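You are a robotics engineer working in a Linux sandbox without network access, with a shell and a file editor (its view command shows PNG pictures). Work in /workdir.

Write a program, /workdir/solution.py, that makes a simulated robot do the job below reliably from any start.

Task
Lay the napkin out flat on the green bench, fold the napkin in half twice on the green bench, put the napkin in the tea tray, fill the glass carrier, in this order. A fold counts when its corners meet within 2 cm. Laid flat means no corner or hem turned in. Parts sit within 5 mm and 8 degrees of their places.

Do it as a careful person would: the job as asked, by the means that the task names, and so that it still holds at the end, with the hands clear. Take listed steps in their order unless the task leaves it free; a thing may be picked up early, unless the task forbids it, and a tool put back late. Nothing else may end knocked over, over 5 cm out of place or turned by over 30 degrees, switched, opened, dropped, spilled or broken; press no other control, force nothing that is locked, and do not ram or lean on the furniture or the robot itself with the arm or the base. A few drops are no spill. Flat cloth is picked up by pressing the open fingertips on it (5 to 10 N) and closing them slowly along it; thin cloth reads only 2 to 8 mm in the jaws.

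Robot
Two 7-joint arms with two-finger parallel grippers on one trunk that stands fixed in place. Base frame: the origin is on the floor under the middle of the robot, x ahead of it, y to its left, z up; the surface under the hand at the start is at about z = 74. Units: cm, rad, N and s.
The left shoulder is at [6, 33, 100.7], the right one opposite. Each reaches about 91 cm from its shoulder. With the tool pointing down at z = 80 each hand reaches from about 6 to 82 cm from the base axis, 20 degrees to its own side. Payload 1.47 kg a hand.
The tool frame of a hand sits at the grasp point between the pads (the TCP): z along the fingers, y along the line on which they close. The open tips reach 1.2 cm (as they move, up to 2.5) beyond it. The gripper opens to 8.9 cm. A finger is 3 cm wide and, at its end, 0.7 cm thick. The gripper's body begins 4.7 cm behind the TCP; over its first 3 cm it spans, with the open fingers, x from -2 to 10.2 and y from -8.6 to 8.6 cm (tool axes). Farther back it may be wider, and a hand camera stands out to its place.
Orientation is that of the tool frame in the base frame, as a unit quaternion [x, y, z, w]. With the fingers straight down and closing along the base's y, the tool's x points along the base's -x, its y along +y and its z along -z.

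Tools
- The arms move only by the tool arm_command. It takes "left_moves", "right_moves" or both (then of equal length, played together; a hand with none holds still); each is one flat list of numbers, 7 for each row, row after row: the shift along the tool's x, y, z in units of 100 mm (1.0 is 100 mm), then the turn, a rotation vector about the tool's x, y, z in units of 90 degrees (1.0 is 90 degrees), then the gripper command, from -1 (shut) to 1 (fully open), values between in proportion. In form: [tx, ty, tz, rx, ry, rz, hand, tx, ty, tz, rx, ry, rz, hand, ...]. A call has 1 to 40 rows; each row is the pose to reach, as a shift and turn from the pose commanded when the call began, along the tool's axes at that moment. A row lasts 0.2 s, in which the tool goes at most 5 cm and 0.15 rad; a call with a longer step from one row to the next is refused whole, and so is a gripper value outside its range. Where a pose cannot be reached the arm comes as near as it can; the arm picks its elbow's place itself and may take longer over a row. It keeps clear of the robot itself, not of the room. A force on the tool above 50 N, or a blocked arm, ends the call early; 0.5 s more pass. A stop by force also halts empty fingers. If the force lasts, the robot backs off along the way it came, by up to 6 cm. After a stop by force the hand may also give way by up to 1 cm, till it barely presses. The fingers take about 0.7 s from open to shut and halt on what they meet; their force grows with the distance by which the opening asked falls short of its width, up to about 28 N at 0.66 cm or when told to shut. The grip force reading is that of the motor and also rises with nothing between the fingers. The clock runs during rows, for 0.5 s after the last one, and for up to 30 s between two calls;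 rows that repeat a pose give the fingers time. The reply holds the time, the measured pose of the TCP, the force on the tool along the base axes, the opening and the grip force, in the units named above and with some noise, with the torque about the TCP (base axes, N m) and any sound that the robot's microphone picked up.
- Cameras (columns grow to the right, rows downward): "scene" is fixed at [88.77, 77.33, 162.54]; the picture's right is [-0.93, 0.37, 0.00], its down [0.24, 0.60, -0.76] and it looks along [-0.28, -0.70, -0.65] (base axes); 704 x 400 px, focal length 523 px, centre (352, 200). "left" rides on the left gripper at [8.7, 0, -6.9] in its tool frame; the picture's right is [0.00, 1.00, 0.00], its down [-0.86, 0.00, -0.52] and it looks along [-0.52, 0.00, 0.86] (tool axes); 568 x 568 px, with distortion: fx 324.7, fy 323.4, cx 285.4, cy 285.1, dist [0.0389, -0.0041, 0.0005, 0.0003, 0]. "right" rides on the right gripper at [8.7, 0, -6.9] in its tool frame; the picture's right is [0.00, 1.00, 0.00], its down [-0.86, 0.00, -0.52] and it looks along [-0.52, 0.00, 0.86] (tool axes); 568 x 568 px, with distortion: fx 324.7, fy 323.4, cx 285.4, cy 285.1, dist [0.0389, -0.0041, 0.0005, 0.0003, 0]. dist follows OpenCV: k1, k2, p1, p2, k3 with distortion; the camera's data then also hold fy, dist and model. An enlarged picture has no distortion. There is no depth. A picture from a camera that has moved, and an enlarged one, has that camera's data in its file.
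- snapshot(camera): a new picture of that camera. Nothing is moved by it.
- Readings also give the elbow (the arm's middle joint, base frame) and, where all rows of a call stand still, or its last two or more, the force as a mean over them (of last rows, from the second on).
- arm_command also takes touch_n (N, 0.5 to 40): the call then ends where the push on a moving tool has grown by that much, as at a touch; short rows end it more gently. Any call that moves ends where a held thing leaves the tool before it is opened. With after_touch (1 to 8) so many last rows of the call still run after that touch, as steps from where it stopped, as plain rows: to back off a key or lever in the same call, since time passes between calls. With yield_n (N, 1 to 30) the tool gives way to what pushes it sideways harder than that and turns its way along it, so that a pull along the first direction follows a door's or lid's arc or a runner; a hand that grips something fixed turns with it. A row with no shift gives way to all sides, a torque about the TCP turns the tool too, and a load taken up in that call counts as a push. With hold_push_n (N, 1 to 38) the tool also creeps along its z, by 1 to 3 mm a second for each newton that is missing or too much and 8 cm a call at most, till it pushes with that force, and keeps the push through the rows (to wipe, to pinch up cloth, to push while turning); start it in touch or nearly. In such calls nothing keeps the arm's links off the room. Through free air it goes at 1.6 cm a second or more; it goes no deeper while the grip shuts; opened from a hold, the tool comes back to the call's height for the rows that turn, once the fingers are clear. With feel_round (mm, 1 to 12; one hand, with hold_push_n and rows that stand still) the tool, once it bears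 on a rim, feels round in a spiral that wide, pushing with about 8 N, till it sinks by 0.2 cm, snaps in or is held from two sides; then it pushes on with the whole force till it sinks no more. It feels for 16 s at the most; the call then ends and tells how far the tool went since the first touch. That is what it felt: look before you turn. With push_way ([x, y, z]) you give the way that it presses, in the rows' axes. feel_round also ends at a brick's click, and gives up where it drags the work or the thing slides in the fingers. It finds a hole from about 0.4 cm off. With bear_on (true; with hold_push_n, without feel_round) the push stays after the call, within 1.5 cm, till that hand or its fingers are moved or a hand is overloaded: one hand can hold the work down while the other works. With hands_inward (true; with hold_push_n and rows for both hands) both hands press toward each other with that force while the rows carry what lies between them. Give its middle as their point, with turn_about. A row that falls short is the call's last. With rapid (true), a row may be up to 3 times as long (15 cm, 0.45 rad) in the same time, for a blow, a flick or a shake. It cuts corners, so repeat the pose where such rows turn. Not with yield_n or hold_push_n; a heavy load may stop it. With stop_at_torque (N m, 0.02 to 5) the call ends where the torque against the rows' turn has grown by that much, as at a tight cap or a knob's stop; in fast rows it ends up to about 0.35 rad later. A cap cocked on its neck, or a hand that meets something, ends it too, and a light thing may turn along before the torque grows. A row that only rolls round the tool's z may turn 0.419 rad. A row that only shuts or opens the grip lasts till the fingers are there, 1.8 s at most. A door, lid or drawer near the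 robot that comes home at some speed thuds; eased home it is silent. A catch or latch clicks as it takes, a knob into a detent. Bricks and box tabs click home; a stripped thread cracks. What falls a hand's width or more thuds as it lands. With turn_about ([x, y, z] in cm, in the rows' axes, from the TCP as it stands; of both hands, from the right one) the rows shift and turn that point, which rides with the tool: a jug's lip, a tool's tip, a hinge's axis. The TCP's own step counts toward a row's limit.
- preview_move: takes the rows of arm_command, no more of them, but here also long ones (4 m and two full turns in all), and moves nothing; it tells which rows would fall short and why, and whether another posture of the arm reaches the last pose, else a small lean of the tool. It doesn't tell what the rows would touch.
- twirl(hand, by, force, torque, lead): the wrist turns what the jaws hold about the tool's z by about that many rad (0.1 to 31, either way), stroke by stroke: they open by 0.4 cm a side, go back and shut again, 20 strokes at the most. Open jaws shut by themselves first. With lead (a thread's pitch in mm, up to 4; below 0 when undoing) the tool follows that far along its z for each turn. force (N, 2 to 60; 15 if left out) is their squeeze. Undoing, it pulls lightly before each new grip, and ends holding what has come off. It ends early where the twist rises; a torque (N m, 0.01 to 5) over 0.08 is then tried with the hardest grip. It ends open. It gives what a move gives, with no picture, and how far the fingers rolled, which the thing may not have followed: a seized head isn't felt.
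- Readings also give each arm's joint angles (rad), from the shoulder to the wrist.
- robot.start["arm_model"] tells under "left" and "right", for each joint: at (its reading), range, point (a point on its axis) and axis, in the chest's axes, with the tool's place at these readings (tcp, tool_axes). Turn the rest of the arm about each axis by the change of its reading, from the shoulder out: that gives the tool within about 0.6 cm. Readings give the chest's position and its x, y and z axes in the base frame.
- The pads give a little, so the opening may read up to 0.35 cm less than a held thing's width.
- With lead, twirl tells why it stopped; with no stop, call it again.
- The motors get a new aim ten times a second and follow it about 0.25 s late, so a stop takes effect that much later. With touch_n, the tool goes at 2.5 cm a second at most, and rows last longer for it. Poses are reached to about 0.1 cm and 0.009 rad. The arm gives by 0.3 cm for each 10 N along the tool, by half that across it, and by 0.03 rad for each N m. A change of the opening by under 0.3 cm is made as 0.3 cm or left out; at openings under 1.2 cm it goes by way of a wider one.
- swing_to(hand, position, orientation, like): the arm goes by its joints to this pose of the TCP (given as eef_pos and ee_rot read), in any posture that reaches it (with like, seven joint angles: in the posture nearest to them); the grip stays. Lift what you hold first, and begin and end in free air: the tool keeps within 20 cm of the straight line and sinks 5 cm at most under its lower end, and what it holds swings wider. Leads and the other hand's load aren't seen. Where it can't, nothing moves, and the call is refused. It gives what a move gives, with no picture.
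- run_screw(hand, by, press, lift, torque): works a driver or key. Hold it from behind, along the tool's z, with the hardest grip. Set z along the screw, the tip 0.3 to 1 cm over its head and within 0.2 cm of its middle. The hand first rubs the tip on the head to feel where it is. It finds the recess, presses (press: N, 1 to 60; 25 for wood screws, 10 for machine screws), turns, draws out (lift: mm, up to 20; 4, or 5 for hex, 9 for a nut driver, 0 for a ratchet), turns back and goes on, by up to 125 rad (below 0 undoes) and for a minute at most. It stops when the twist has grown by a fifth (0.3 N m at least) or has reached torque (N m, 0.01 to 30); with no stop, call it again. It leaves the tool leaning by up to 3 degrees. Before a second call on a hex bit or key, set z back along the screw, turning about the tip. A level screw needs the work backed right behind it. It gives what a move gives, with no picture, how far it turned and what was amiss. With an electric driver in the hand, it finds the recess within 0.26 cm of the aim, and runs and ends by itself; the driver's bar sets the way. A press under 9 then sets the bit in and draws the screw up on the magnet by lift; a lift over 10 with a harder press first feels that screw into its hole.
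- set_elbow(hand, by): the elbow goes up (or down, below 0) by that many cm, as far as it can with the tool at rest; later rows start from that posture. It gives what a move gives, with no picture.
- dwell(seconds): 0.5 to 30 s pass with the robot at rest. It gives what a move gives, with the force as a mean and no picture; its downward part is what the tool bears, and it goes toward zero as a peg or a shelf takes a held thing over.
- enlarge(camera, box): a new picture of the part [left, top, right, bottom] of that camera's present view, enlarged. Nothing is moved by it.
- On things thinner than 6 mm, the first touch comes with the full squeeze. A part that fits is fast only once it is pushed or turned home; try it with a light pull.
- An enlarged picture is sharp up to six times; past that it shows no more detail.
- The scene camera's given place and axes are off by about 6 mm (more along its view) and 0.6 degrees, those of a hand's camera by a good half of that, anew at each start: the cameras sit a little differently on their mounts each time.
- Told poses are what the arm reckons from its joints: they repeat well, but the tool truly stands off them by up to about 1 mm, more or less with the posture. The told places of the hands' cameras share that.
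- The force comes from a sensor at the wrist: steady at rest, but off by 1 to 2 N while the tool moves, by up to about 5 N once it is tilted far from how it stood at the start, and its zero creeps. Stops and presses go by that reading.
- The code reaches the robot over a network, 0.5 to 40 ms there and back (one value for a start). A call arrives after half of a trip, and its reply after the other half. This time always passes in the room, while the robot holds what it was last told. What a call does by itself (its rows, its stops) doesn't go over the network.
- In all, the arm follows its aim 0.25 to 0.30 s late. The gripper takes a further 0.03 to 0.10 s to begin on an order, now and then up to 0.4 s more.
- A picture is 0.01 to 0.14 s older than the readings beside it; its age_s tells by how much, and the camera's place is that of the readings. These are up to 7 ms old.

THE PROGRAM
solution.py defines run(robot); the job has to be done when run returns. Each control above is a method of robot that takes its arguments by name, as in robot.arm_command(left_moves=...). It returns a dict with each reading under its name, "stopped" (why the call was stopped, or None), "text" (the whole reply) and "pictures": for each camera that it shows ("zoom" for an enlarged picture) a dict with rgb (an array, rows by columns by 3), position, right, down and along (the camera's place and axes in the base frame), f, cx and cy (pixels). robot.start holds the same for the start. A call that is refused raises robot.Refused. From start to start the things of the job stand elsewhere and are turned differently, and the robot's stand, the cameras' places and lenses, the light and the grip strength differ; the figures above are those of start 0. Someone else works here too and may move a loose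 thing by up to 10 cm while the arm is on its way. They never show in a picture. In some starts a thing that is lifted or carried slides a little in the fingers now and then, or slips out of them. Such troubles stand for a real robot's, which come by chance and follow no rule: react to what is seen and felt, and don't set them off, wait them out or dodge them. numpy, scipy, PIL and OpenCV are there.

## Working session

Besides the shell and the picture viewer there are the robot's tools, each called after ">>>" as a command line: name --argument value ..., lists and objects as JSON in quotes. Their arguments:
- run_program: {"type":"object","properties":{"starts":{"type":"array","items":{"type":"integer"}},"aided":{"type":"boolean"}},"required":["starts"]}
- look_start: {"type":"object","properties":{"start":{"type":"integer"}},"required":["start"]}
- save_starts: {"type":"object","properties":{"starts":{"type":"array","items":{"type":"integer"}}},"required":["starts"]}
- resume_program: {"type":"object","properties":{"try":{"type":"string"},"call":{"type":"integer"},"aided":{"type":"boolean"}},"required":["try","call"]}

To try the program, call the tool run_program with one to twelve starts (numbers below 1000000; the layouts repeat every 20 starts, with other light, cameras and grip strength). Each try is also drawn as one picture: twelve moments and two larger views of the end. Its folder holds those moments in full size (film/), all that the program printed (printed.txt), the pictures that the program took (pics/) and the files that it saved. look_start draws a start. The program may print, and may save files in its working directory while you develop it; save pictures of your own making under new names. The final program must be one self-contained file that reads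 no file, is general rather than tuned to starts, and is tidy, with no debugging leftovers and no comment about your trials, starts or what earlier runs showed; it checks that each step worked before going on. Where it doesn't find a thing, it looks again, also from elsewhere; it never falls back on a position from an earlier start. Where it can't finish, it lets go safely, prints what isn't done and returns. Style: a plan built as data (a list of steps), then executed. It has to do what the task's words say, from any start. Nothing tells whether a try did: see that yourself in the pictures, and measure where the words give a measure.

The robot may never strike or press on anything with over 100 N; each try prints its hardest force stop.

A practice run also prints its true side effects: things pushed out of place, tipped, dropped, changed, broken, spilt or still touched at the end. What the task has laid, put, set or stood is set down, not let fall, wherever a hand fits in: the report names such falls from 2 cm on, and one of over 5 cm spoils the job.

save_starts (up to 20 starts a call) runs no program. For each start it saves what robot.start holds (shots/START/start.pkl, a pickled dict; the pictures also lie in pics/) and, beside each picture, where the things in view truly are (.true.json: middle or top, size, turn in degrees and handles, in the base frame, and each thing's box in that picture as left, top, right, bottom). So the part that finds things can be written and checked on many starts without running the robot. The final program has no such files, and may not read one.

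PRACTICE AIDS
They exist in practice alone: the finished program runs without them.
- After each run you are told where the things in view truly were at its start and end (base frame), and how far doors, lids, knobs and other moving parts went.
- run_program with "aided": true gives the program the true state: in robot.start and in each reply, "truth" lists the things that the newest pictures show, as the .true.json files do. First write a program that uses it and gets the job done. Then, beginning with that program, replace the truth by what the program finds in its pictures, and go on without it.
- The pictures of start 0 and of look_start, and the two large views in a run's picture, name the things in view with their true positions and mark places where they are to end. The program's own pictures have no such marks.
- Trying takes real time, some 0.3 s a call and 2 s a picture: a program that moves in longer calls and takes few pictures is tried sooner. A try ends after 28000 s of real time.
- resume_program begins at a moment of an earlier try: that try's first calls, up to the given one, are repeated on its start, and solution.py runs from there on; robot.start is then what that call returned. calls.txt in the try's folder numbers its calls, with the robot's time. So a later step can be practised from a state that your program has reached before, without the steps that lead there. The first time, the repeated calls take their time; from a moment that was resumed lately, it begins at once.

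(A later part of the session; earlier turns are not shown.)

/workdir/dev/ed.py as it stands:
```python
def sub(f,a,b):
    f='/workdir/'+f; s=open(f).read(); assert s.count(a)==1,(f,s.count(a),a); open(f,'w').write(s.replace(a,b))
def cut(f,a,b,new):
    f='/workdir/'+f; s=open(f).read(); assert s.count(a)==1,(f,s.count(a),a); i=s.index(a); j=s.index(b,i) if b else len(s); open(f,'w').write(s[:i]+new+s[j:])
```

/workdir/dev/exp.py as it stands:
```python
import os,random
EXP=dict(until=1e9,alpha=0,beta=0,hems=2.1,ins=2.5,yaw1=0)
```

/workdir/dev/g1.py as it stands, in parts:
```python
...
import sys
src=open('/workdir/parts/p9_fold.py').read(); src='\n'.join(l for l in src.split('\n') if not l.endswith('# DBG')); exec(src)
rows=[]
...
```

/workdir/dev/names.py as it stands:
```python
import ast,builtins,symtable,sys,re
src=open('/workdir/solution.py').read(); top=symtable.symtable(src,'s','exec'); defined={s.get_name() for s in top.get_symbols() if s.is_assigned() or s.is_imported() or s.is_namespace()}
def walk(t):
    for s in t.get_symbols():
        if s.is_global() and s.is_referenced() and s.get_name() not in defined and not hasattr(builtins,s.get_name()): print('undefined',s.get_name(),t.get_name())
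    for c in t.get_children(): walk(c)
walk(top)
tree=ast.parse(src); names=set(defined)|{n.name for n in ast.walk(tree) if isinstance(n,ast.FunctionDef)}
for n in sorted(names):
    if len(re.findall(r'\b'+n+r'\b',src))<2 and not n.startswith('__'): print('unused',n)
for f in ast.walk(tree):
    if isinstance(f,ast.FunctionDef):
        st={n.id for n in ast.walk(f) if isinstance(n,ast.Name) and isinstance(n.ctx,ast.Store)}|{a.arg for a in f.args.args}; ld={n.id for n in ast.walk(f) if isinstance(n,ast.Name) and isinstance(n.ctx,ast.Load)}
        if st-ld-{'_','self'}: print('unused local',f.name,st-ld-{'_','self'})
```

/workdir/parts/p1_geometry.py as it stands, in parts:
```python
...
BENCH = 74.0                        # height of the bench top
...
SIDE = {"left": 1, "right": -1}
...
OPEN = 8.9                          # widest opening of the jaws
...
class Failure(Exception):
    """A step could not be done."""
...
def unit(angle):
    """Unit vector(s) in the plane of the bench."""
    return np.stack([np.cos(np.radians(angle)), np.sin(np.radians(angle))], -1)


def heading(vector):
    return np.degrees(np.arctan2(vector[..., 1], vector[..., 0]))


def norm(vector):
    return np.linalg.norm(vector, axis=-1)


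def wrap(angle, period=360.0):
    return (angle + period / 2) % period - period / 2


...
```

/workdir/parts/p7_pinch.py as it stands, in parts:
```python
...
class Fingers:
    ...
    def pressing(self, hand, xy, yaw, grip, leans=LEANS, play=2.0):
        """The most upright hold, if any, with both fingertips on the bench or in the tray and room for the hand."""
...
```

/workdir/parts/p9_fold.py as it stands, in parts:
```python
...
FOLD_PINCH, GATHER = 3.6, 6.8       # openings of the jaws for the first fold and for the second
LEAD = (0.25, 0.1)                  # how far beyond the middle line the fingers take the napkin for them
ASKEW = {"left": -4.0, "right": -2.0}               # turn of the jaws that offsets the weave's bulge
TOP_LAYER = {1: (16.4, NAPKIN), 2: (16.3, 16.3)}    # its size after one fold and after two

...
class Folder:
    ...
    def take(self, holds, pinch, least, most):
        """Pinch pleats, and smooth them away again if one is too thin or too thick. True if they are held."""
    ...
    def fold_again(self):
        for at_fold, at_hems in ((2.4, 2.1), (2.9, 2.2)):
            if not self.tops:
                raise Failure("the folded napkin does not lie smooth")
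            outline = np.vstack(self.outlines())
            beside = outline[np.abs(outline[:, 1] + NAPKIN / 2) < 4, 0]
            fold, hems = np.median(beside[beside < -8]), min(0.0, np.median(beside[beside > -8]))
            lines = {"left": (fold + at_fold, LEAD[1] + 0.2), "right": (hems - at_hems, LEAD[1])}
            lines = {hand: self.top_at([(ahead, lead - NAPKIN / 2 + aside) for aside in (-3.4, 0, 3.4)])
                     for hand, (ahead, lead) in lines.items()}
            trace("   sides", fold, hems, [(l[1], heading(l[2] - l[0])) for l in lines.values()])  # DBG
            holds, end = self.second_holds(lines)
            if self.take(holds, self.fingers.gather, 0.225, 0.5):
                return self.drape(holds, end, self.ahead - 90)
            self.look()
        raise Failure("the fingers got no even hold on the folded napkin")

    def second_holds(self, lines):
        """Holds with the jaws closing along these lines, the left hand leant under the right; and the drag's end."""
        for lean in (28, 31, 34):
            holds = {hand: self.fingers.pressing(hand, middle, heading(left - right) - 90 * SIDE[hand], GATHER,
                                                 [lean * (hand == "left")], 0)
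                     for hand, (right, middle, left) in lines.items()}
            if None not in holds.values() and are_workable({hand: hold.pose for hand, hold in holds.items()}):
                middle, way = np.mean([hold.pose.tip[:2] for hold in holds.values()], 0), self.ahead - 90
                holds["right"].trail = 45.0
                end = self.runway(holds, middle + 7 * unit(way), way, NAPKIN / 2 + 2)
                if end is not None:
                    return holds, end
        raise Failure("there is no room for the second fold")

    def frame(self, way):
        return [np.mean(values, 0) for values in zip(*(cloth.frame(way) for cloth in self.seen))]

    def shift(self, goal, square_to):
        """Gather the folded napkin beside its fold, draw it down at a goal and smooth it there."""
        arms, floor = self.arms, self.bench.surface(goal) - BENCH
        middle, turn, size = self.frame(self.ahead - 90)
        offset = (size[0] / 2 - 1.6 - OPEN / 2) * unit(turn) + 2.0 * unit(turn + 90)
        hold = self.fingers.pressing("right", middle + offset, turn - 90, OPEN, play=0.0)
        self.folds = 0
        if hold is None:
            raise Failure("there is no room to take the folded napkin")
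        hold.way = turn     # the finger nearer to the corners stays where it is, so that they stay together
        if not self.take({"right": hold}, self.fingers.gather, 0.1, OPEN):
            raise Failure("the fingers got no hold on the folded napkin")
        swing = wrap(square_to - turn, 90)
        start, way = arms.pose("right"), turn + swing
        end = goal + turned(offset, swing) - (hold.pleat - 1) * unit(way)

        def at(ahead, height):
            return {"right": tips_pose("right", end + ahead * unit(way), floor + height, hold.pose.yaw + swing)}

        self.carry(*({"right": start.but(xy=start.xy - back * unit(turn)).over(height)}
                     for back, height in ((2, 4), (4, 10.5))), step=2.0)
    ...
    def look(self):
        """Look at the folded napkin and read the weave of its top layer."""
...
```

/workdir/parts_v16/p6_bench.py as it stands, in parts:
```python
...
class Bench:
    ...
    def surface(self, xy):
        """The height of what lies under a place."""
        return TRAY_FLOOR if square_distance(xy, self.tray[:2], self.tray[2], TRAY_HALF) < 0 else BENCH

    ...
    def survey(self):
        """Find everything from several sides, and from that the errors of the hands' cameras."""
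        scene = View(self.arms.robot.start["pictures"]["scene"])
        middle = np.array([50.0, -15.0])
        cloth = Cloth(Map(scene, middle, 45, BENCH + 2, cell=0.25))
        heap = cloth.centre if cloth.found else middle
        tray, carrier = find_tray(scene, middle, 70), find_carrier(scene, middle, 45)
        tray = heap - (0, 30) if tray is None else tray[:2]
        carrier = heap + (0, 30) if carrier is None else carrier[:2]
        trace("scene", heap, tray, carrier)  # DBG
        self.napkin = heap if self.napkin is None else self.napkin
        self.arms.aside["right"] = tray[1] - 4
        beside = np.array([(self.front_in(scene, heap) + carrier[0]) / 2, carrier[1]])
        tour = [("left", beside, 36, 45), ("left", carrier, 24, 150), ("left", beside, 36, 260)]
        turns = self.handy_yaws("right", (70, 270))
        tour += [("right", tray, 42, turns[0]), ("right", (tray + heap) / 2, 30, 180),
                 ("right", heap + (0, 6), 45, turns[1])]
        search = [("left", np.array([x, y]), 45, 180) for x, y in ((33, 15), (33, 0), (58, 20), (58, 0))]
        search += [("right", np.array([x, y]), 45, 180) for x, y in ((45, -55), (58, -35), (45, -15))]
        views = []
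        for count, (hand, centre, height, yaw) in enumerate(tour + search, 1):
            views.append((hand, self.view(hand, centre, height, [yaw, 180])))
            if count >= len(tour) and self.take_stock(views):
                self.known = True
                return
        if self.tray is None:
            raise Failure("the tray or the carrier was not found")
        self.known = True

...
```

```bash
cd /workdir; python3 dev/w9.py '083*' | cut -c1-260 | head -40; cat dev/w9.py; grep -n "def trace_gaps" -A14 dev/dbg.py; grep -n "def own" -A14 dev/dbg.py
```

```text
083_start164
  FLAT 222 [[66.5, -9.9, 74.3], [32.6, -8.0, 74.1], [31.2, -41.7, 74.1], [64.7, -43.2, 74.1]] order [3, 0, 1, 2]
     275 hung way 180 call 141                                      [ 0.1  0.7  2.6] [ -1.0 -33.0   2.5] [  0.1 -32.9   2.9] z0 3.1
     281 landed call 142                                            [ 0.8  0.4  0.1] [  1.3 -33.5   0.1] [  0.9 -33.5   0.3] z0 0.3
     294 fold1 call 151                                             [ 0.6  0.4  0.1] [  0.7 -33.3   0.1] [  0.3 -33.4   0.3] z0 0.3
     307 gathered [(1.82, 9.4), (1.72, 8.6)] call 156               [ 0.4  0.6  0.2] [  1.5 -28.3   0.1] [  1.1 -28.4   0.3] z0 0.3
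     314 shut [0.23, 0.26] call 158                                 [ 0.4  0.6  0.1] [  1.0 -27.6   0.1] [  0.6 -27.7   0.3] z0 0.3
     316 hung way -90 call 160                                      [ 1.2 -0.1  1.6] [ 1.2 -1.9  2.1] [ 0.6 -2.2  2.5] z0 2.2
     321 landed call 161                                            [ 0.6  0.5  0.3] [-0.1  0.3  0.1] [ 0.1 -1.0  0.1] z0 0.5
     340 fold2 call 171                                             [ 0.7  0.6  0.3] [-0.1  0.4  0.1] [ 0.0 -0.9  0.1] z0 0.6
     346 gathered [(2.41, 13.9)] call 174                           [ 0.7  0.6  0.3] [ 0.0  0.4  0.1] [ 0.0 -0.9  0.1] z0 0.6
     348 shut [0.59] call 176                                       [ 1.4  0.8  0.4] [ 0.6  0.7  0.1] [ 0.8 -0.5  0.1] z0 0.7
     350 up call 177                                                [ 0.8 -0.1  2.3] [-0.7 -1.9  1.9] [-0.4 -2.0  2.1] z0 3.6
     357 landed [0.9 0.5 2.6] call 179                              [ 0.9  1.1  0.8] [-0.2  1.0  0.5] [ 0.1  0.6  0.5] z0 1.1
     369 tray call 187                                              [ 0.9  1.2  0.8] [-0.2  1.1  0.5] [ 0.1  0.6  0.5] z0 1.1
083_start165
  FLAT 302 [[66.3, 1.1, 74.1], [33.3, 2.1, 74.1], [31.7, -31.1, 74.1], [65.5, -32.4, 74.2]] order [3, 0, 1, 2]
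     326 hung way 180 call 176                                      [-2.5  0.3  2.4] [ -0.7 -32.4   2.7] [ -0.6 -32.5   2.6] z0 3.6
     332 landed call 177                                            [ 0.7  0.2  0.3] [  0.9 -33.4   0.8] [  0.9 -33.3   0.9] z0 0.4
     345 fold1 call 186                                             [ 0.7  0.2  0.3] [  0.9 -33.3   0.8] [  1.0 -33.2   0.8] z0 0.3
     353 gathered [(1.7, 10.6), (1.81, 10.2)] call 189              [ 0.7  0.2  0.3] [  1.3 -28.3   0.8] [  1.4 -28.1   0.8] z0 0.3
     355 shut [0.3, 0.33] call 191                                  [ 0.8  0.2  0.3] [  0.2 -27.5   0.8] [  0.3 -27.3   0.8] z0 0.4
     357 hung way -90 call 193                                      [ 1.1 -0.6  2.5] [-1.4 -3.0  2.6] [-0.7 -3.0  2.9] z0 2.4
     363 landed call 194                                            [ 1.1  0.0  0.5] [-2.9 -1.1  0.1] [-1.1 -1.3  0.1] z0 0.4
     378 fold2 call 203                                             [ 1.2  0.1  0.5] [-2.8 -0.7  0.1] [-1.0 -1.0  0.1] z0 0.4
083_start167
  FLAT 175 [[64.8, -8.4, 74.2], [31.2, -8.9, 74.1], [32.0, -42.2, 74.1], [65.1, -41.8, 74.1]] order [3, 0, 1, 2]
     245 hung way 180 call 119                                      [-1.7  0.2  2.9] [ -1.5 -33.1   2.7] [  0.3 -33.5   2.9] z0 3.3
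     252 landed call 120                                            [ 0.5  0.0  0.1] [  0.8 -33.4   0.1] [  0.5 -33.6   0.2] z0 0.3
     263 fold1 call 129                                             [ 0.5 -0.1  0.1] [  0.8 -33.4   0.1] [  0.5 -33.6   0.2] z0 0.3
     274 gathered [(1.8, 10.1), (1.68, 7.9)] call 133               [ 0.4  0.1  0.1] [  2.1 -28.1   0.1] [  1.8 -28.4   0.2] z0 0.3
     280 shut [0.23, 0.32] call 135                                 [ 0.3  0.2  0.1] [  1.1 -27.5   0.1] [  0.8 -27.7   0.2] z0 0.3
     282 hung way -90 call 137                                      [ 0.6 -1.0  2.2] [ 0.4 -3.3  2.4] [-0.7 -3.5  2.7] z0 2.4
     288 landed call 138                                            [ 0.3  0.0  0.1] [-0.8 -0.1  0.1] [ 0.2 -2.1  0.1] z0 0.3
     304 fold2 call 147                                             [ 0.4  0.0  0.1] [-0.6  0.0  0.1] [ 0.2 -2.0  0.1] z0 0.3
     312 gathered [(1.97, 14.0)] call 151                           [ 0.2  0.2  0.1] [-0.7  0.3  0.1] [-0.1 -1.7  0.1] z0 0.4
     314 shut [1.13] call 153                                       [ 0.5  0.3  0.1] [-0.4  0.4  0.1] [ 0.2 -1.6  0.1] z0 0.5
     316 up call 154                                                [ 0.1 -0.8  2.7] [-1.1 -1.9  2.3] [-0.6 -2.3  3.8] z0 4.1
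     323 landed [0.2 0.3 0.5] call 156                              [ 0.2  0.9  0.5] [-0.6  1.3  0.5] [-0.3 -0.7  0.5] z0 0.8
     334 tray call 164                                              [ 0.2  1.1  0.5] [-0.7  1.4  0.5] [-0.3 -0.6  0.5] z0 0.8
exec(open('/workdir/dev/w8.py').read().split("def attempts")[0])
for run in sorted(glob.glob('/workdir/runs/'+sys.argv[1])):
    o=None; print(run[14:]); n=0
    for l in open(run+'/log.txt'):
        w=l.split()
        if len(w)<2: continue
        if w[1]=='FLAT':
            C=C_of(l)[:,:2]; C=C-C.mean(0); o=[(C@v).argmax() for v in ((1,1),(-1,1),(-1,-1),(1,-1))]; print('  FLAT',w[0],C_of(l)[o].tolist(),'order',[int(k) for k in o])
        if w[1]=='fold2': n+=1
        if o is not None and w[1] in('fold1','gathered','shut','hung','landed','fold2','up','tray') and 'pairs' in l:
            E=C_of(l[l.index('call'):])[o]; print('    ',l[:l.index('call')+9].ljust(62),*(E-[E[0,0],E[0,1],74])[1:],'z0 %.1f'%(E[0,2]-74))
        if w[1] in('UNFOLD',) and n: break
44:def trace_gaps(tag):
45-    C=own()
46-    if C is None: return
47-    D=norm(C[:,None]-C)
48-    trace(tag,'call',DBG['call'],C.tolist(),truth()[0]['lies_open'],truth()[0]['top_z'],'pairs',np.sort(D[np.triu_indices(4,1)])[[0,1,5]])
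49-def trace_fold(tag,c,way):
50-    trace_gaps(tag); trace('   frame',*c.frame(way),'area %.3f'%(c.area/NAPKIN**2),'mid',[t['centre'] for t in truth()])
51-    save(draw_cloth(Cloth(Map(c.chart.view,c.centre,20 if tag=='fold1' else 14,c.chart.z,cell=0.08 if tag=='fold1' else 0.056)),tips=[],truth=own()),tag)
52-def dump_views(tag,cloths,way,margins=None):
53-    DBG['v']=DBG.get('v',0)+1
54-    _pickle.dump(dict(tag=tag,way=way,margins=margins,exp=dict(EXP),t=DBG['t'],own=own(),truth=truth(),views=[({**c.chart.view.picture,'rgb':cv2.imencode('.png',c.chart.view.picture['rgb'])[1]},c.chart.view.place,c.chart.view.axes,c.centre,c.chart.z) for c in cloths]),open('views%02d_%s.pkl'%(DBG['v'],tag),'wb'))
12:def own():
13-    t=truth(); return np.array(t[0]['own_corners']) if t else None
14-def trace_move(arms,goal):
15-    r=arms.reading; DBG['t']=r['time_s']
16-    odd=[l[:200] for l in r['text'].split('\n') if 'short' in l or 'sound' in l]
17-    with open('moves.txt','a') as f:
18-        print(DBG['call'],'%.1f'%r['time_s'],'real %.0f'%(_time.time()-_T0),*[f"{h[0]} {arms.pose(h).numbers[:6].round(1)} w{arms.width(h)} F{r[h+'_wrist_force']} J{np.degrees(r[h+'_joint angles']).round().astype(int)}" for h in goal],r['stopped'] or '',*odd,file=f)
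19-    if odd or r['stopped'] and not ('as was asked' in r['stopped'] and min(g.z for g in goal.values())>100): trace('   !!',(r['stopped'] or '')[:90],*odd,*[g.numbers for g in goal.values()])
20-def trace_truth(tag):
21-    t=truth()
22-    if t: trace(tag,'call',DBG['call'],'truth',t[0]['own_corners'],t[0]['lies_open'],t[0]['top_z'])
23-def save(im,tag):
24-    DBG['n']+=1; cv2.putText(im,'%d %s t%.0f c%d'%(DBG['n'],tag,DBG['t'],DBG['call']),(4,im.shape[0]-6),0,0.5,(255,255,255),1,cv2.LINE_AA); cv2.imwrite('d%02d_%s.jpg'%(DBG['n'],tag),im)
25-def trace_cloth(c,tag='top',extra=()):
26-    save(draw_cloth(c,truth=own(),extra=extra),tag)
```

```bash
cd /workdir; python3 dev/w9.py '083*' | cut -c1-150 | grep -v "up call\|tray call\|hung way 1[78]\|hung way -1[78]" | sed -n 25,110p; ls runs/088_start178/ runs/088_start178/film
```

```text
     263 fold1 call 129                                             [ 0.5 -0.1  0.1] [  0.8 -33.4   0.1] [  0.5 -33.6   0.2] z0 0.3
     274 gathered [(1.8, 10.1), (1.68, 7.9)] call 133               [ 0.4  0.1  0.1] [  2.1 -28.1   0.1] [  1.8 -28.4   0.2] z0 0.3
     280 shut [0.23, 0.32] call 135                                 [ 0.3  0.2  0.1] [  1.1 -27.5   0.1] [  0.8 -27.7   0.2] z0 0.3
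     282 hung way -90 call 137                                      [ 0.6 -1.0  2.2] [ 0.4 -3.3  2.4] [-0.7 -3.5  2.7] z0 2.4
     288 landed call 138                                            [ 0.3  0.0  0.1] [-0.8 -0.1  0.1] [ 0.2 -2.1  0.1] z0 0.3
     304 fold2 call 147                                             [ 0.4  0.0  0.1] [-0.6  0.0  0.1] [ 0.2 -2.0  0.1] z0 0.3
     312 gathered [(1.97, 14.0)] call 151                           [ 0.2  0.2  0.1] [-0.7  0.3  0.1] [-0.1 -1.7  0.1] z0 0.4
     314 shut [1.13] call 153                                       [ 0.5  0.3  0.1] [-0.4  0.4  0.1] [ 0.2 -1.6  0.1] z0 0.5
     323 landed [0.2 0.3 0.5] call 156                              [ 0.2  0.9  0.5] [-0.6  1.3  0.5] [-0.3 -0.7  0.5] z0 0.8
083_start168
  FLAT 204 [[65.8, -0.2, 74.1], [32.2, 0.0, 74.1], [31.7, -33.9, 74.1], [65.2, -34.2, 74.1]] order [3, 0, 1, 2]
     233 landed call 115                                            [ 0.2  0.1  0.1] [  0.6 -34.0   0.1] [  0.3 -33.8   0.3] z0 0.2
     245 fold1 call 124                                             [ 0.3  0.1  0.1] [  0.7 -34.0   0.1] [  0.4 -33.8   0.3] z0 0.2
     259 gathered [(1.72, 10.3), (1.68, 10.0)] call 129             [ 0.4  0.2  0.1] [  0.9 -28.8   0.1] [  0.7 -28.6   0.3] z0 0.3
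     261 shut [0.27, 0.27] call 131                                 [ 0.4  0.1  0.1] [  1.1 -28.2   0.1] [  1.0 -27.8   0.3] z0 0.2
     263 hung way -90 call 133                                      [ 0.9 -0.4  1.8] [-0.3 -1.1  1.5] [-0.2 -2.0  2.5] z0 2.0
     268 landed call 134                                            [ 0.3  0.2  0.1] [-1.5  0.7  0.1] [-0.9 -0.9  0.1] z0 0.3
     285 fold2 call 144                                             [ 0.4  0.2  0.1] [-1.3  0.8  0.1] [-0.9 -0.9  0.1] z0 0.3
     292 gathered [(1.81, 13.4)] call 147                           [ 0.4  0.2  0.1] [-1.3  0.7  0.1] [-0.9 -0.9  0.1] z0 0.3
     294 shut [1.01] call 149                                       [ 0.9 -0.2  0.2] [-0.8  0.4  0.1] [-0.3 -1.2  0.1] z0 0.5
     303 landed [0. -0.1 -0.1] call 152                             [ 1.8  8.3  0.2] [  1.2  10.5   0.1] [ 1.7  9.3  0.1] z0 1.6
083_start169
  FLAT 252 [[66.2, -4.1, 74.1], [32.5, -4.5, 74.1], [32.7, -38.2, 74.1], [66.0, -38.0, 74.1]] order [3, 0, 1, 2]
     277 landed call 139                                            [ 0.4  0.1  0.5] [  0.2 -33.9   0.1] [  0.1 -33.8   0.2] z0 0.5
     289 fold1 call 148                                             [ 0.4  0.1  0.5] [  0.1 -33.9   0.1] [  0.0 -33.8   0.3] z0 0.5
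     300 gathered [(1.76, 9.9), (1.43, 9.0)] call 152               [ 0.4  0.1  0.6] [  0.3 -28.5   0.1] [  0.1 -28.3   0.3] z0 0.5
     306 shut [0.29, 0.33] call 154                                 [ 0.4  0.1  0.5] [  0.3 -28.1   0.1] [  0.1 -27.9   0.3] z0 0.5
     308 hung way -90 call 156                                      [ 0.8 -0.1  2.1] [-0.7 -1.5  1.9] [-0.8 -1.5  2.5] z0 2.1
     314 landed call 157                                            [ 0.2  0.1  0.6] [-1.6  0.3  0.1] [-1.2 -1.2  0.1] z0 0.6
     329 fold2 call 166                                             [ 0.3  0.2  0.6] [-1.5  0.5  0.1] [-1.2 -1.0  0.1] z0 0.6
     338 gathered [(1.76, 17.4)] call 170                           [ 0.3  0.1  0.5] [-1.5  0.5  0.1] [-1.2 -1.0  0.1] z0 0.6
     344 shut [0.64] call 172                                       [ 0.5  0.0  0.5] [-1.3  0.5  0.1] [-1.1 -0.9  0.1] z0 0.5
     352 landed [-0.3 -0.2 1.1] call 175                            [ 1.0 -0.5  0.7] [-0.6 -0.2  0.5] [-0.2 -1.5  0.5] z0 0.7
083_start170
  FLAT 329 [[68.1, 3.7, 74.1], [34.6, 6.8, 74.1], [31.4, -26.8, 74.1], [65.0, -29.9, 74.1]] order [3, 0, 1, 2]
  FLAT 389 [[69.3, 3.7, 74.1], [36.1, 8.4, 74.1], [31.5, -25.2, 74.1], [64.8, -29.6, 74.1]] order [3, 0, 1, 2]
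     418 landed call 223                                            [ 1.0  0.2  0.1] [  1.2 -33.8   0.4] [  1.1 -33.6   0.5] z0 0.2
     430 fold1 call 232                                             [ 1.1  0.2  0.1] [  0.2 -33.4   0.4] [  0.1 -33.2   0.5] z0 0.2
     439 gathered [(1.68, 10.7), (1.64, 9.3)] call 235              [ 1.1  0.2  0.1] [  0.7 -28.5   0.4] [  0.7 -28.3   0.5] z0 0.2
     441 shut [0.27, 0.31] call 237                                 [ 1.1  0.2  0.1] [  0.0 -28.4   0.4] [  0.1 -27.9   0.5] z0 0.2
     443 hung way -92 call 239                                      [ 1.1 -0.9  2.3] [-1.9 -3.1  1.0] [-0.7 -3.5  2.2] z0 2.7
     449 landed call 240                                            [ 1.0  0.1  0.1] [-5.2 -1.6  0.2] [-2.2 -1.1  0.1] z0 0.2
     465 fold2 call 250                                             [ 1.2  0.4  0.4] [-4.1 -0.7  0.2] [-1.0 -0.3  0.1] z0 0.6
083_start171
  FLAT 474 [[67.5, 1.5, 75.1], [34.3, 3.7, 74.5], [32.2, -29.7, 74.1], [65.8, -32.1, 74.1]] order [1, 0, 3, 2]
     496 landed call 262                                            [ 0.0  0.2  0.3] [ -0.4 -33.4   0.1] [  0.4 -33.7   0.1] z0 1.0
     507 fold1 call 271                                             [ 0.0  0.2  0.3] [ -0.4 -33.4   0.1] [  0.4 -33.7   0.1] z0 1.0
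     516 gathered [(1.68, 10.6), (1.65, 8.2)] call 274              [ 0.2  0.3  0.4] [ -0.1 -28.0   0.1] [  0.6 -28.3   0.1] z0 1.0
     518 shut [0.28, 0.28] call 276                                 [ 0.1  0.7  0.3] [ -1.4 -27.4   0.1] [ -0.7 -27.6   0.1] z0 1.1
     520 hung way -90 call 278                                      [-0.7 -1.3  0.8] [-1.0 -2.8  2.0] [ 1.2 -2.6  2.3] z0 2.8
     526 landed call 279                                            [-0.8  1.1  0.3] [-2.2  0.4  0.0] [ 0.1 -0.7  0.3] z0 2.1
     540 fold2 call 288                                             [-0.6  1.2  0.3] [-2.0  0.6  0.0] [ 0.3 -0.4  0.3] z0 2.2
     547 gathered [(1.85, 14.1)] call 291                           [-0.5  1.1  0.4] [-2.0  0.5  0.0] [ 0.2 -0.4  0.3] z0 2.3
     549 shut [1.15] call 293                                       [-0.1  1.4  0.3] [-1.6  0.8  0.0] [ 0.6 -0.2  0.3] z0 2.0
     557 landed [-0.4 -0.3 0.6] call 296                            [ 0.5  1.5  1.0] [-1.9  0.8  0.5] [ 2.0 -0.1  0.6] z0 2.1
083_start172
  FLAT 256 [[67.9, 3.1, 74.1], [34.4, 5.8, 74.1], [31.6, -27.8, 74.1], [65.2, -30.4, 74.1]] order [3, 0, 1, 2]
     284 landed call 143                                            [ 0.6  0.2  0.1] [  0.2 -33.8   0.1] [  0.4 -33.7   0.1] z0 0.4
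     298 fold1 call 152                                             [ 0.6  0.2  0.1] [  0.3 -33.8   0.1] [  0.4 -33.6   0.1] z0 0.2
     308 gathered [(1.8, 9.6), (1.8, 8.5)] call 156                 [ 0.6  0.3  0.1] [  0.9 -28.7   0.1] [  1.0 -28.5   0.1] z0 0.2
     311 shut [0.36, 0.29] call 158                                 [ 0.6  0.3  0.1] [  0.7 -27.9   0.1] [  0.8 -27.7   0.1] z0 0.2
     313 hung way -90 call 160                                      [ 1.1 -0.5  1.8] [-0.2 -0.7  1.7] [ 0.1 -0.6  2.2] z0 2.2
     320 landed call 161                                            [ 0.7  0.5  0.1] [-1.5  0.6  0.1] [-1.0 -0.5  0.1] z0 0.4
     335 fold2 call 170                                             [ 0.7  0.9  0.1] [-1.1  1.0  0.1] [-0.6 -0.1  0.2] z0 0.5
     342 gathered [(1.8, 13.4)] call 173                            [ 1.2  0.6  0.1] [-0.6  0.9  0.1] [-0.2 -0.3  0.2] z0 0.4
     344 shut [0.65] call 175                                       [ 2.5 -0.5  0.1] [ 0.9 -0.2  0.1] [ 1.2 -1.4  0.2] z0 0.4
     353 landed [0.2 -1.1 3.3] call 178                             [ 2.2  0.3  0.5] [ 0.6 -0.1  0.5] [ 1.5 -1.5  0.6] z0 0.9
083_start173
  FLAT 209 [[67.3, 3.0, 74.1], [33.7, 4.9, 74.1], [31.1, -28.3, 74.1], [64.3, -30.7, 74.3]] order [3, 0, 1, 2]
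  FLAT 304 [[67.6, 2.9, 74.1], [33.9, 4.3, 74.1], [31.9, -29.0, 74.1], [65.4, -31.0, 74.3]] order [3, 0, 1, 2]
  FLAT 360 [[68.0, 3.3, 74.1], [34.4, 5.5, 74.1], [31.9, -28.0, 74.1], [65.3, -30.6, 74.3]] order [3, 0, 1, 2]
     390 landed call 199                                            [ 0.6 -0.1  0.2] [  0.3 -34.2   0.3] [ -0.1 -33.9   0.4] z0 0.2
     402 fold1 call 208                                             [ 0.5 -0.2  0.2] [  0.4 -34.2   0.3] [  0.0 -33.9   0.4] z0 0.2
     411 gathered [(1.73, 10.6), (1.57, 9.3)] call 211              [ 0.6 -0.2  0.2] [  1.0 -29.1   0.3] [  0.7 -28.7   0.4] z0 0.2
     413 shut [0.29, 0.29] call 213                                 [ 0.7 -0.2  0.2] [  0.1 -28.7   0.4] [  0.0 -28.1   0.4] z0 0.2
     415 hung way -91 call 215                                      [ 1.1 -0.4  2.2] [-2.2 -1.4  0.4] [-0.4 -2.0  2.7] z0 2.3
     421 landed call 216                                            [ 0.9 -0.1  0.2] [-4.0 -0.1  0.1] [-1.1 -0.7  0.1] z0 0.3
     439 fold2 call 226                                             [ 1.0 -0.2  0.2] [-4.0  0.3  0.1] [-1.1 -0.5  0.1] z0 0.2
083_start175
  FLAT 183 [[66.1, 2.8, 74.1], [32.8, 4.4, 74.1], [31.3, -29.3, 74.1], [65.0, -30.3, 74.1]] order [3, 0, 1, 2]
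     238 landed call 120                                            [ 2.3 -0.4  0.1] [  0.1 -34.3   0.1] [ -0.3 -33.3   0.4] z0 0.1
     251 fold1 call 129                                             [ 2.3 -0.4  0.1] [ -0.4 -34.0   0.1] [ -0.8 -33.0   0.4] z0 0.1
  FLAT 320 [[66.5, 2.5, 74.1], [33.4, 4.1, 74.1], [31.3, -29.2, 74.1], [64.9, -30.8, 74.1]] order [3, 0, 1, 2]
     374 landed call 195                                            [ 0.9  0.3  0.5] [  1.1 -33.4   0.1] [  0.7 -33.3   0.3] z0 0.3
     386 fold1 call 204                                             [ 1.3  0.4  0.5] [  1.9 -33.5   0.1] [  1.6 -33.3   0.3] z0 0.3
     396 gathered [(1.71, 9.4), (1.77, 9.9)] call 207               [ 1.2  0.7  0.5] [  1.8 -28.5   0.1] [  1.5 -28.1   0.4] z0 0.2
runs/088_start178/:
calls.txt
film
film.png
log.txt
moves.txt
pics
printed.txt
solution.py

runs/088_start178/film:
00_223s.png
01_223s.png
02_223s.png
03_235s.png
04_235s.png
05_235s.png
06_235s.png
07_235s.png
08_235s.png
09_243s.png
10_243s.png
11_243s.png
```

```bash
cd /workdir; cp -r parts parts_v17; cat > /tmp/e.py <<'E'
exec(open('/workdir/dev/ed.py').read())
f='/workdir/parts/p9_fold.py'
sub(f,'''ASKEW = {"left": -4.0, "right": -2.0}               # turn of the jaws that offsets the weave's bulge
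''','''ASKEW = {"left": -2.0, "right": -1.0}               # turn of the jaws that offsets the weave's bulge
SLANT = -2.2                                        # and their turn for the second fold
''')
sub(f,'''heading(left - right) - 90 * SIDE[hand], GATHER,
                                                 [lean * (hand == "left")], 0)''','''heading(left - right) - 90 * SIDE[hand] + SLANT,
                                                 GATHER, [lean * (hand == "left")], 0)''')
sub(f,'for at_fold, at_hems in ((2.4, 2.1), (2.9, 2.2)):','for at_fold, at_hems in ((2.4, 2.1), (2.9, 2.2), (3.3, 2.5)):')
cut(f,'    def shift(self, goal, square_to):','        swing = wrap(square_to - turn, 90)','''    def take_stack(self):
        """Gather the folded napkin beside its fold. Returns the hold and its offset from the napkin's middle."""
        # A pleat that stands crosswise between the jaws keeps them apart, and the lower layers loose.
        for inside, aside, grip, most in ((1.6, 2.0, OPEN, 0.85), (2.3, 1.2, 8.5, 0.85), (1.2, 2.8, 8.1, OPEN)):
            middle, turn, size = self.frame(self.ahead - 90)
            offset = (size[0] / 2 - inside - grip / 2) * unit(turn) + aside * unit(turn + 90)
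            hold = self.fingers.pressing("right", middle + offset, turn - 90, grip, play=0.0)
            if hold:
                hold.way = turn     # the finger nearer to the corners stays where it is, so that they stay together
                if self.take({"right": hold}, self.fingers.gather, 0.1, most):
                    return hold, offset
                self.look()
        self.folds = 0
        raise Failure("the fingers got no hold on the folded napkin")

    def shift(self, goal, square_to):
        """Lift the folded napkin, draw it down at a goal and smooth it there."""
        arms, floor = self.arms, self.bench.surface(goal) - BENCH
        hold, offset = self.take_stack()
        turn, self.folds = hold.way, 0
''')
f='/workdir/parts/p6_bench.py'
sub(f,'''        search = [("left", np.array([x, y]), 45, 180) for x, y in ((33, 15), (33, 0), (58, 20), (58, 0))]
''','''        search = [("left", glass, 34, 180) for glass in self.glasses]
        search += [("left", np.array([x, y]), 45, 180) for x, y in ((33, 15), (33, 0), (50, 35), (58, 20), (58, 0))]
''')
E
cat dev/ed.py; python3 /tmp/e.py; sed -n '/def take_stack/,/start, way/p' parts/p9_fold.py
cat > dev/x29.py <<'E'
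_make_plan=make_plan
class Stop(BaseException): pass
def make_plan(spreader,folder,loader):
    plan=_make_plan(spreader,folder,loader)[:5]
    for s in plan: s.aim=np.inf
    plan[2].aim=1.2
    travel=folder.arms.travel
    def guarded(*a,**k):
        t=folder.arms.clock
        if t>275 and not DBG.get('flat') or t>425: raise Stop()
        return travel(*a,**k)
    folder.arms.travel=guarded
    once,lay=folder.fold_once,folder.lay_out
    def fold_once(): DBG['flat']=1; once()
    def lay_out(): DBG['flat']=0; lay()
    plan[1].act,plan[2].act=lay_out,fold_once
    return plan
_run=run
def run(robot):
    try: _run(robot)
    except Stop: pass
E
python3 dev/build.py dev dev/exp.py dev/x29.py; grep -n "stock" runs/083_start167/log.txt | cut -c1-400
```

```text
def sub(f,a,b):
    f='/workdir/'+f; s=open(f).read(); assert s.count(a)==1,(f,s.count(a),a); open(f,'w').write(s.replace(a,b))
def cut(f,a,b,new):
    f='/workdir/'+f; s=open(f).read(); assert s.count(a)==1,(f,s.count(a),a); i=s.index(a); j=s.index(b,i) if b else len(s); open(f,'w').write(s[:i]+new+s[j:])
2326 lines
2:15 stock {left: [-0.12, -0.22, -0.79, 0.12, 0.17, -0.42], right: [0.19, -0.28, -0.08, -0.02, 0.04, -0.04]} rms 0.02 [42.09 -59.76 -15.56] [49.51 2.28 -8.8] [[27.89, -7.29], [36.14, -7.1], [35.84, 3.18], [27.27, 3.49]] 19.54
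111:398 stock {left: [0.08, -0.05, -0.79, -0.15, 0.41, -0.09], right: [0.32, -0.01, -0.33, -0.17, 0.24, 0.07]} rms 0.29 [41.99 -59.86 -15.6] [49.51 2.29 -8.41] [[35.8, 3.11]] 19.36
114:405 stock {left: [0.19, -0.23, -0.79, 0.16, 0.65, -0.34], right: [0.29, -0.05, -0.27, -0.18, 0.22, -0.03]} rms 0.27 [42.01 -59.84 -15.66] [49.54 2.24 -8.74] [[35.82, 3.12], [43.72, 18.82]] 19.39
115:414 stock {left: [0.12, -0.27, -0.77, 0.23, 0.5, -0.3], right: [0.3, -0.03, -0.29, -0.18, 0.23, -0.01]} rms 0.26 [42. -59.84 -15.65] [49.52 2.27 -8.69] [[35.82, 3.11], [43.7, 18.82]] 19.37
116:421 stock {left: [0.16, -0.26, -0.74, 0.2, 0.57, -0.33], right: [0.3, -0.04, -0.28, -0.18, 0.22, -0.]} rms 0.24 [42.01 -59.84 -15.64] [49.51 2.26 -8.73] [[35.82, 3.11], [43.73, 18.82]] 19.38
117:427 stock {left: [0.17, -0.26, -0.75, 0.2, 0.61, -0.35], right: [0.29, -0.05, -0.27, -0.18, 0.21, -0.]} rms 0.23 [42.01 -59.84 -15.64] [49.51 2.25 -8.74] [[35.83, 3.11], [43.75, 18.81]] 19.38
118:436 stock {left: [0.18, -0.26, -0.75, 0.2, 0.61, -0.36], right: [0.34, -0.34, -0.18, 0.13, 0.23, -0.1]} rms 0.22 [42.08 -59.84 -15.72] [49.51 2.25 -8.75] [[35.83, 3.11], [43.75, 18.81]] 19.64
119:443 stock {left: [0.18, -0.27, -0.74, 0.2, 0.61, -0.36], right: [0.2, -0.46, -0.17, 0.23, 0.01, -0.28]} rms 0.21 [42.13 -59.8 -15.83] [49.51 2.25 -8.76] [[35.83, 3.11], [43.75, 18.8]] 19.70
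120:454 stock {left: [0.19, -0.28, -0.74, 0.22, 0.62, -0.37], right: [0.04, -0.28, -0.23, 0.02, -0.12, -0.29]} rms 0.22 [42.07 -59.79 -15.8] [49.5 2.25 -8.79] [[35.83, 3.08], [43.76, 18.8]] 19.60
143:538 stock {left: [0.06, -0.02, -0.67, -0.25, 0.46, -0.33], right: [0.17, 0.04, -0.37, -0.22, -0.02, 0.14]} rms 0.30 [41.99 -59.8 -15.39] [49.48 2.24 -8.41] [] 19.31
144:544 stock {left: [0.31, -0.18, -0.62, -0.02, 0.93, -0.68], right: [0.14, -0.03, -0.27, -0.22, -0.07, 0.04]} rms 0.28 [42.01 -59.77 -15.48] [49.46 2.15 -8.85] [] 19.35
145:555 stock {left: [0.12, -0.27, -0.66, 0.19, 0.58, -0.48], right: [0.15, 0.02, -0.33, -0.23, -0.03, 0.07]} rms 0.27 [41.99 -59.78 -15.46] [49.49 2.23 -8.66] [] 19.32
146:561 stock {left: [0.13, -0.26, -0.58, 0.14, 0.58, -0.45], right: [0.16, 0.03, -0.33, -0.23, -0.04, 0.1]} rms 0.25 [41.99 -59.79 -15.43] [49.46 2.24 -8.59] [] 19.31
147:568 stock {left: [0.12, -0.26, -0.61, 0.17, 0.55, -0.38], right: [0.16, 0.04, -0.36, -0.23, -0.02, 0.09]} rms 0.24 [41.99 -59.79 -15.45] [49.49 2.26 -8.54] [] 19.31
148:576 stock {left: [0.12, -0.26, -0.61, 0.17, 0.55, -0.37], right: [0.29, -0.07, -0.31, -0.08, 0.13, 0.11]} rms 0.23 [42. -59.82 -15.47] [49.49 2.26 -8.52] [] 19.40
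149:585 stock {left: [0.12, -0.27, -0.61, 0.18, 0.55, -0.42], right: [0.38, -0.36, -0.2, 0.17, 0.22, -0.18]} rms 0.22 [42.1 -59.77 -15.77] [49.48 2.26 -8.58] [] 19.65
150:597 stock {left: [0.12, -0.29, -0.62, 0.2, 0.55, -0.46], right: [0.21, -0.16, -0.23, -0.05, 0.07, -0.17]} rms 0.23 [42.04 -59.78 -15.71] [49.47 2.24 -8.63] [] 19.47
153:627 stock {left: [0.04, -0.06, -0.49, -0.24, 0.4, -0.23], right: [0.25, 0.07, -0.34, -0.25, 0.11, 0.19]} rms 0.30 [41.97 -59.81 -15.39] [49.48 2.26 -8.32] [] 19.13
156:635 stock {left: [0.14, -0.22, -0.53, 0.03, 0.6, -0.5], right: [0.23, 0.02, -0.29, -0.24, 0.09, 0.09]} rms 0.28 [41.98 -59.78 -15.47] [49.49 2.2 -8.69] [] 19.17
157:645 stock {left: [0.04, -0.27, -0.61, 0.18, 0.41, -0.32], right: [0.24, 0.05, -0.34, -0.24, 0.13, 0.08]} rms 0.27 [41.97 -59.79 -15.5] [49.54 2.24 -8.55] [] 19.15
158:652 stock {left: [0.06, -0.26, -0.5, 0.12, 0.45, -0.33], right: [0.24, 0.06, -0.33, -0.25, 0.11, 0.12]} rms 0.25 [41.97 -59.79 -15.47] [49.5 2.25 -8.5] [] 19.14
159:659 stock {left: [0.09, -0.27, -0.57, 0.16, 0.5, -0.32], right: [0.24, 0.05, -0.33, -0.24, 0.13, 0.09]} rms 0.24 [41.97 -59.79 -15.5] [49.53 2.24 -8.53] [] 19.15
160:668 stock {left: [0.09, -0.27, -0.57, 0.16, 0.5, -0.32], right: [0.31, -0.13, -0.28, -0.04, 0.19, 0.04]} rms 0.23 [42.01 -59.8 -15.54] [49.53 2.24 -8.53] [] 19.31
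161:675 stock {left: [0.09, -0.28, -0.57, 0.16, 0.51, -0.34], right: [0.28, -0.35, -0.21, 0.17, 0.12, -0.25]} rms 0.22 [42.1 -59.77 -15.79] [49.52 2.23 -8.57] [] 19.51
162:687 stock {left: [0.09, -0.3, -0.57, 0.19, 0.51, -0.38], right: [0.14, -0.17, -0.24, -0.04, -0.01, -0.24]} rms 0.23 [42.05 -59.77 -15.75] [49.52 2.22 -8.63] [] 19.62
165:717 stock {left: [0.04, -0.01, -0.55, -0.35, 0.46, -0.37], right: [0.22, 0.06, -0.34, -0.3, 0.06, 0.08]} rms 0.30 [42.04 -59.8 -15.39] [49.49 2.25 -8.4] [] 19.31
168:725 stock {left: [0.18, -0.16, -0.55, -0.1, 0.74, -0.64], right: [0.19, 0.02, -0.28, -0.3, 0.03, -0.02]} rms 0.28 [42.05 -59.78 -15.47] [49.5 2.19 -8.76] [] 19.34
169:735 stock {left: [0.03, -0.24, -0.62, 0.09, 0.44, -0.43], right: [0.21, 0.06, -0.34, -0.31, 0.08, -0.]} rms 0.27 [42.03 -59.79 -15.47] [49.54 2.25 -8.61] [] 19.31
170:742 stock {left: [0.01, -0.22, -0.58, 0.06, 0.41, -0.39], right: [0.18, 0.14, -0.39, -0.37, 0.06, 0.03]} rms 0.30 [42.01 -59.8 -15.47] [49.53 2.26 -8.57] [] 19.25
171:750 stock {left: [0.03, -0.23, -0.63, 0.09, 0.44, -0.36], right: [0.19, 0.13, -0.4, -0.36, 0.07, 0.01]} rms 0.28 [42.01 -59.8 -15.49] [49.55 2.26 -8.54] [] 19.26
172:758 stock {left: [0.03, -0.23, -0.63, 0.09, 0.44, -0.36], right: [0.28, -0.04, -0.34, -0.16, 0.16, -0.02]} rms 0.27 [42.05 -59.82 -15.51] [49.55 2.26 -8.54] [] 19.41
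173:766 stock {left: [0.03, -0.24, -0.61, 0.11, 0.43, -0.4], right: [0.31, -0.31, -0.22, 0.07, 0.17, -0.25]} rms 0.26 [42.13 -59.77 -15.73] [49.54 2.27 -8.57] [] 19.64
174:777 stock {left: [0.04, -0.26, -0.61, 0.13, 0.44, -0.42], right: [0.18, -0.15, -0.26, -0.12, 0.05, -0.24]} rms 0.26 [42.08 -59.77 -15.68] [49.53 2.26 -8.6] [] 19.52
Traceback (most recent call last):
  File "/tmp/e.py", line 3, in <module>
    sub(f,'''ASKEW = {"left": -4.0, "right": -2.0}               # turn of the jaws that offsets the weave's bulge
    ~~~^^^^^^^^^^^^^^^^^^^^^^^^^^^^^^^^^^^^^^^^^^^^^^^^^^^^^^^^^^^^^^^^^^^^^^^^^^^^^^^^^^^^^^^^^^^^^^^^^^^^^^^^^^^
    ''','''ASKEW = {"left": -2.0, "right": -1.0}               # turn of the jaws that offsets the weave's bulge
    ^^^^^^^^^^^^^^^^^^^^^^^^^^^^^^^^^^^^^^^^^^^^^^^^^^^^^^^^^^^^^^^^^^^^^^^^^^^^^^^^^^^^^^^^^^^^^^^^^^^^^^^^^^^^
    SLANT = -2.2                                        # and their turn for the second fold
    ^^^^^^^^^^^^^^^^^^^^^^^^^^^^^^^^^^^^^^^^^^^^^^^^^^^^^^^^^^^^^^^^^^^^^^^^^^^^^^^^^^^^^^^^
    ''')
    ^^^^
  File "<string>", line 2, in sub
FileNotFoundError: [Errno 2] No such file or directory: '/workdir//workdir/parts/p9_fold.py'
```

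```bash
cd /workdir; sed -i "s#f='/workdir/parts#f='parts#" /tmp/e.py; python3 - <<'E'
s=open('/tmp/e.py').read()
s=s.replace('''search = [("left", glass, 34, 180) for glass in self.glasses]''','''search = [("left", glass, 34, yaw) for yaw in (180, 100) for glass in self.glasses
                  if norm(glass - beside) > 14]''')
open('/tmp/e.py','w').write(s)
E
python3 /tmp/e.py; sed -n '/def take_stack/,/start, way/p' parts/p9_fold.py; python3 dev/build.py dev dev/exp.py dev/x29.py; python3 dev/names.py | head; timeout 100 python3 dev/t11.py 4 2>&1 | tail -8
```

```text
    def take_stack(self):
        """Gather the folded napkin beside its fold. Returns the hold and its offset from the napkin's middle."""
        # A pleat that stands crosswise between the jaws keeps them apart, and the lower layers loose.
        for inside, aside, grip, most in ((1.6, 2.0, OPEN, 0.85), (2.3, 1.2, 8.5, 0.85), (1.2, 2.8, 8.1, OPEN)):
            middle, turn, size = self.frame(self.ahead - 90)
            offset = (size[0] / 2 - inside - grip / 2) * unit(turn) + aside * unit(turn + 90)
            hold = self.fingers.pressing("right", middle + offset, turn - 90, grip, play=0.0)
            if hold:
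                hold.way = turn     # the finger nearer to the corners stays where it is, so that they stay together
                if self.take({"right": hold}, self.fingers.gather, 0.1, most):
                    return hold, offset
                self.look()
        self.folds = 0
        raise Failure("the fingers got no hold on the folded napkin")

    def shift(self, goal, square_to):
        """Lift the folded napkin, draw it down at a goal and smooth it there."""
        arms, floor = self.arms, self.bench.surface(goal) - BENCH
        hold, offset = self.take_stack()
        turn, self.folds = hold.way, 0
        swing = wrap(square_to - turn, 90)
        start, way = arms.pose("right"), turn + swing
2337 lines
unused os
unused random
unused local draw_cloth {'scale'}
unused local choose {'price'}
unused local shift_glass {'price'}
     open strip worst [1.7 9. ]
       runway (np.float64(0.0), array([ 41.48, -31.65])) [ 41.48 -31.65]
       AGAIN [0.6, 0.6]
       runway (np.float64(0.0), array([ 41.67, -31.65])) [ 41.67 -31.65]
     fold2 worst [1.2 1.8]
    holds 3.6278149145202225 0.0 hem {'left': (array([ 49.38, -18.97]), 1.0, (0, 0), array([180.,  -0.,  -0.]), 450), 'right': (array([ 43.27, -41.48]), 1.0, (0, 0), array([180.,   0.,   0.]), 270)}
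     open stack worst [-0.1  4.1]
    FAIL the napkin hangs over the tray's rim
```

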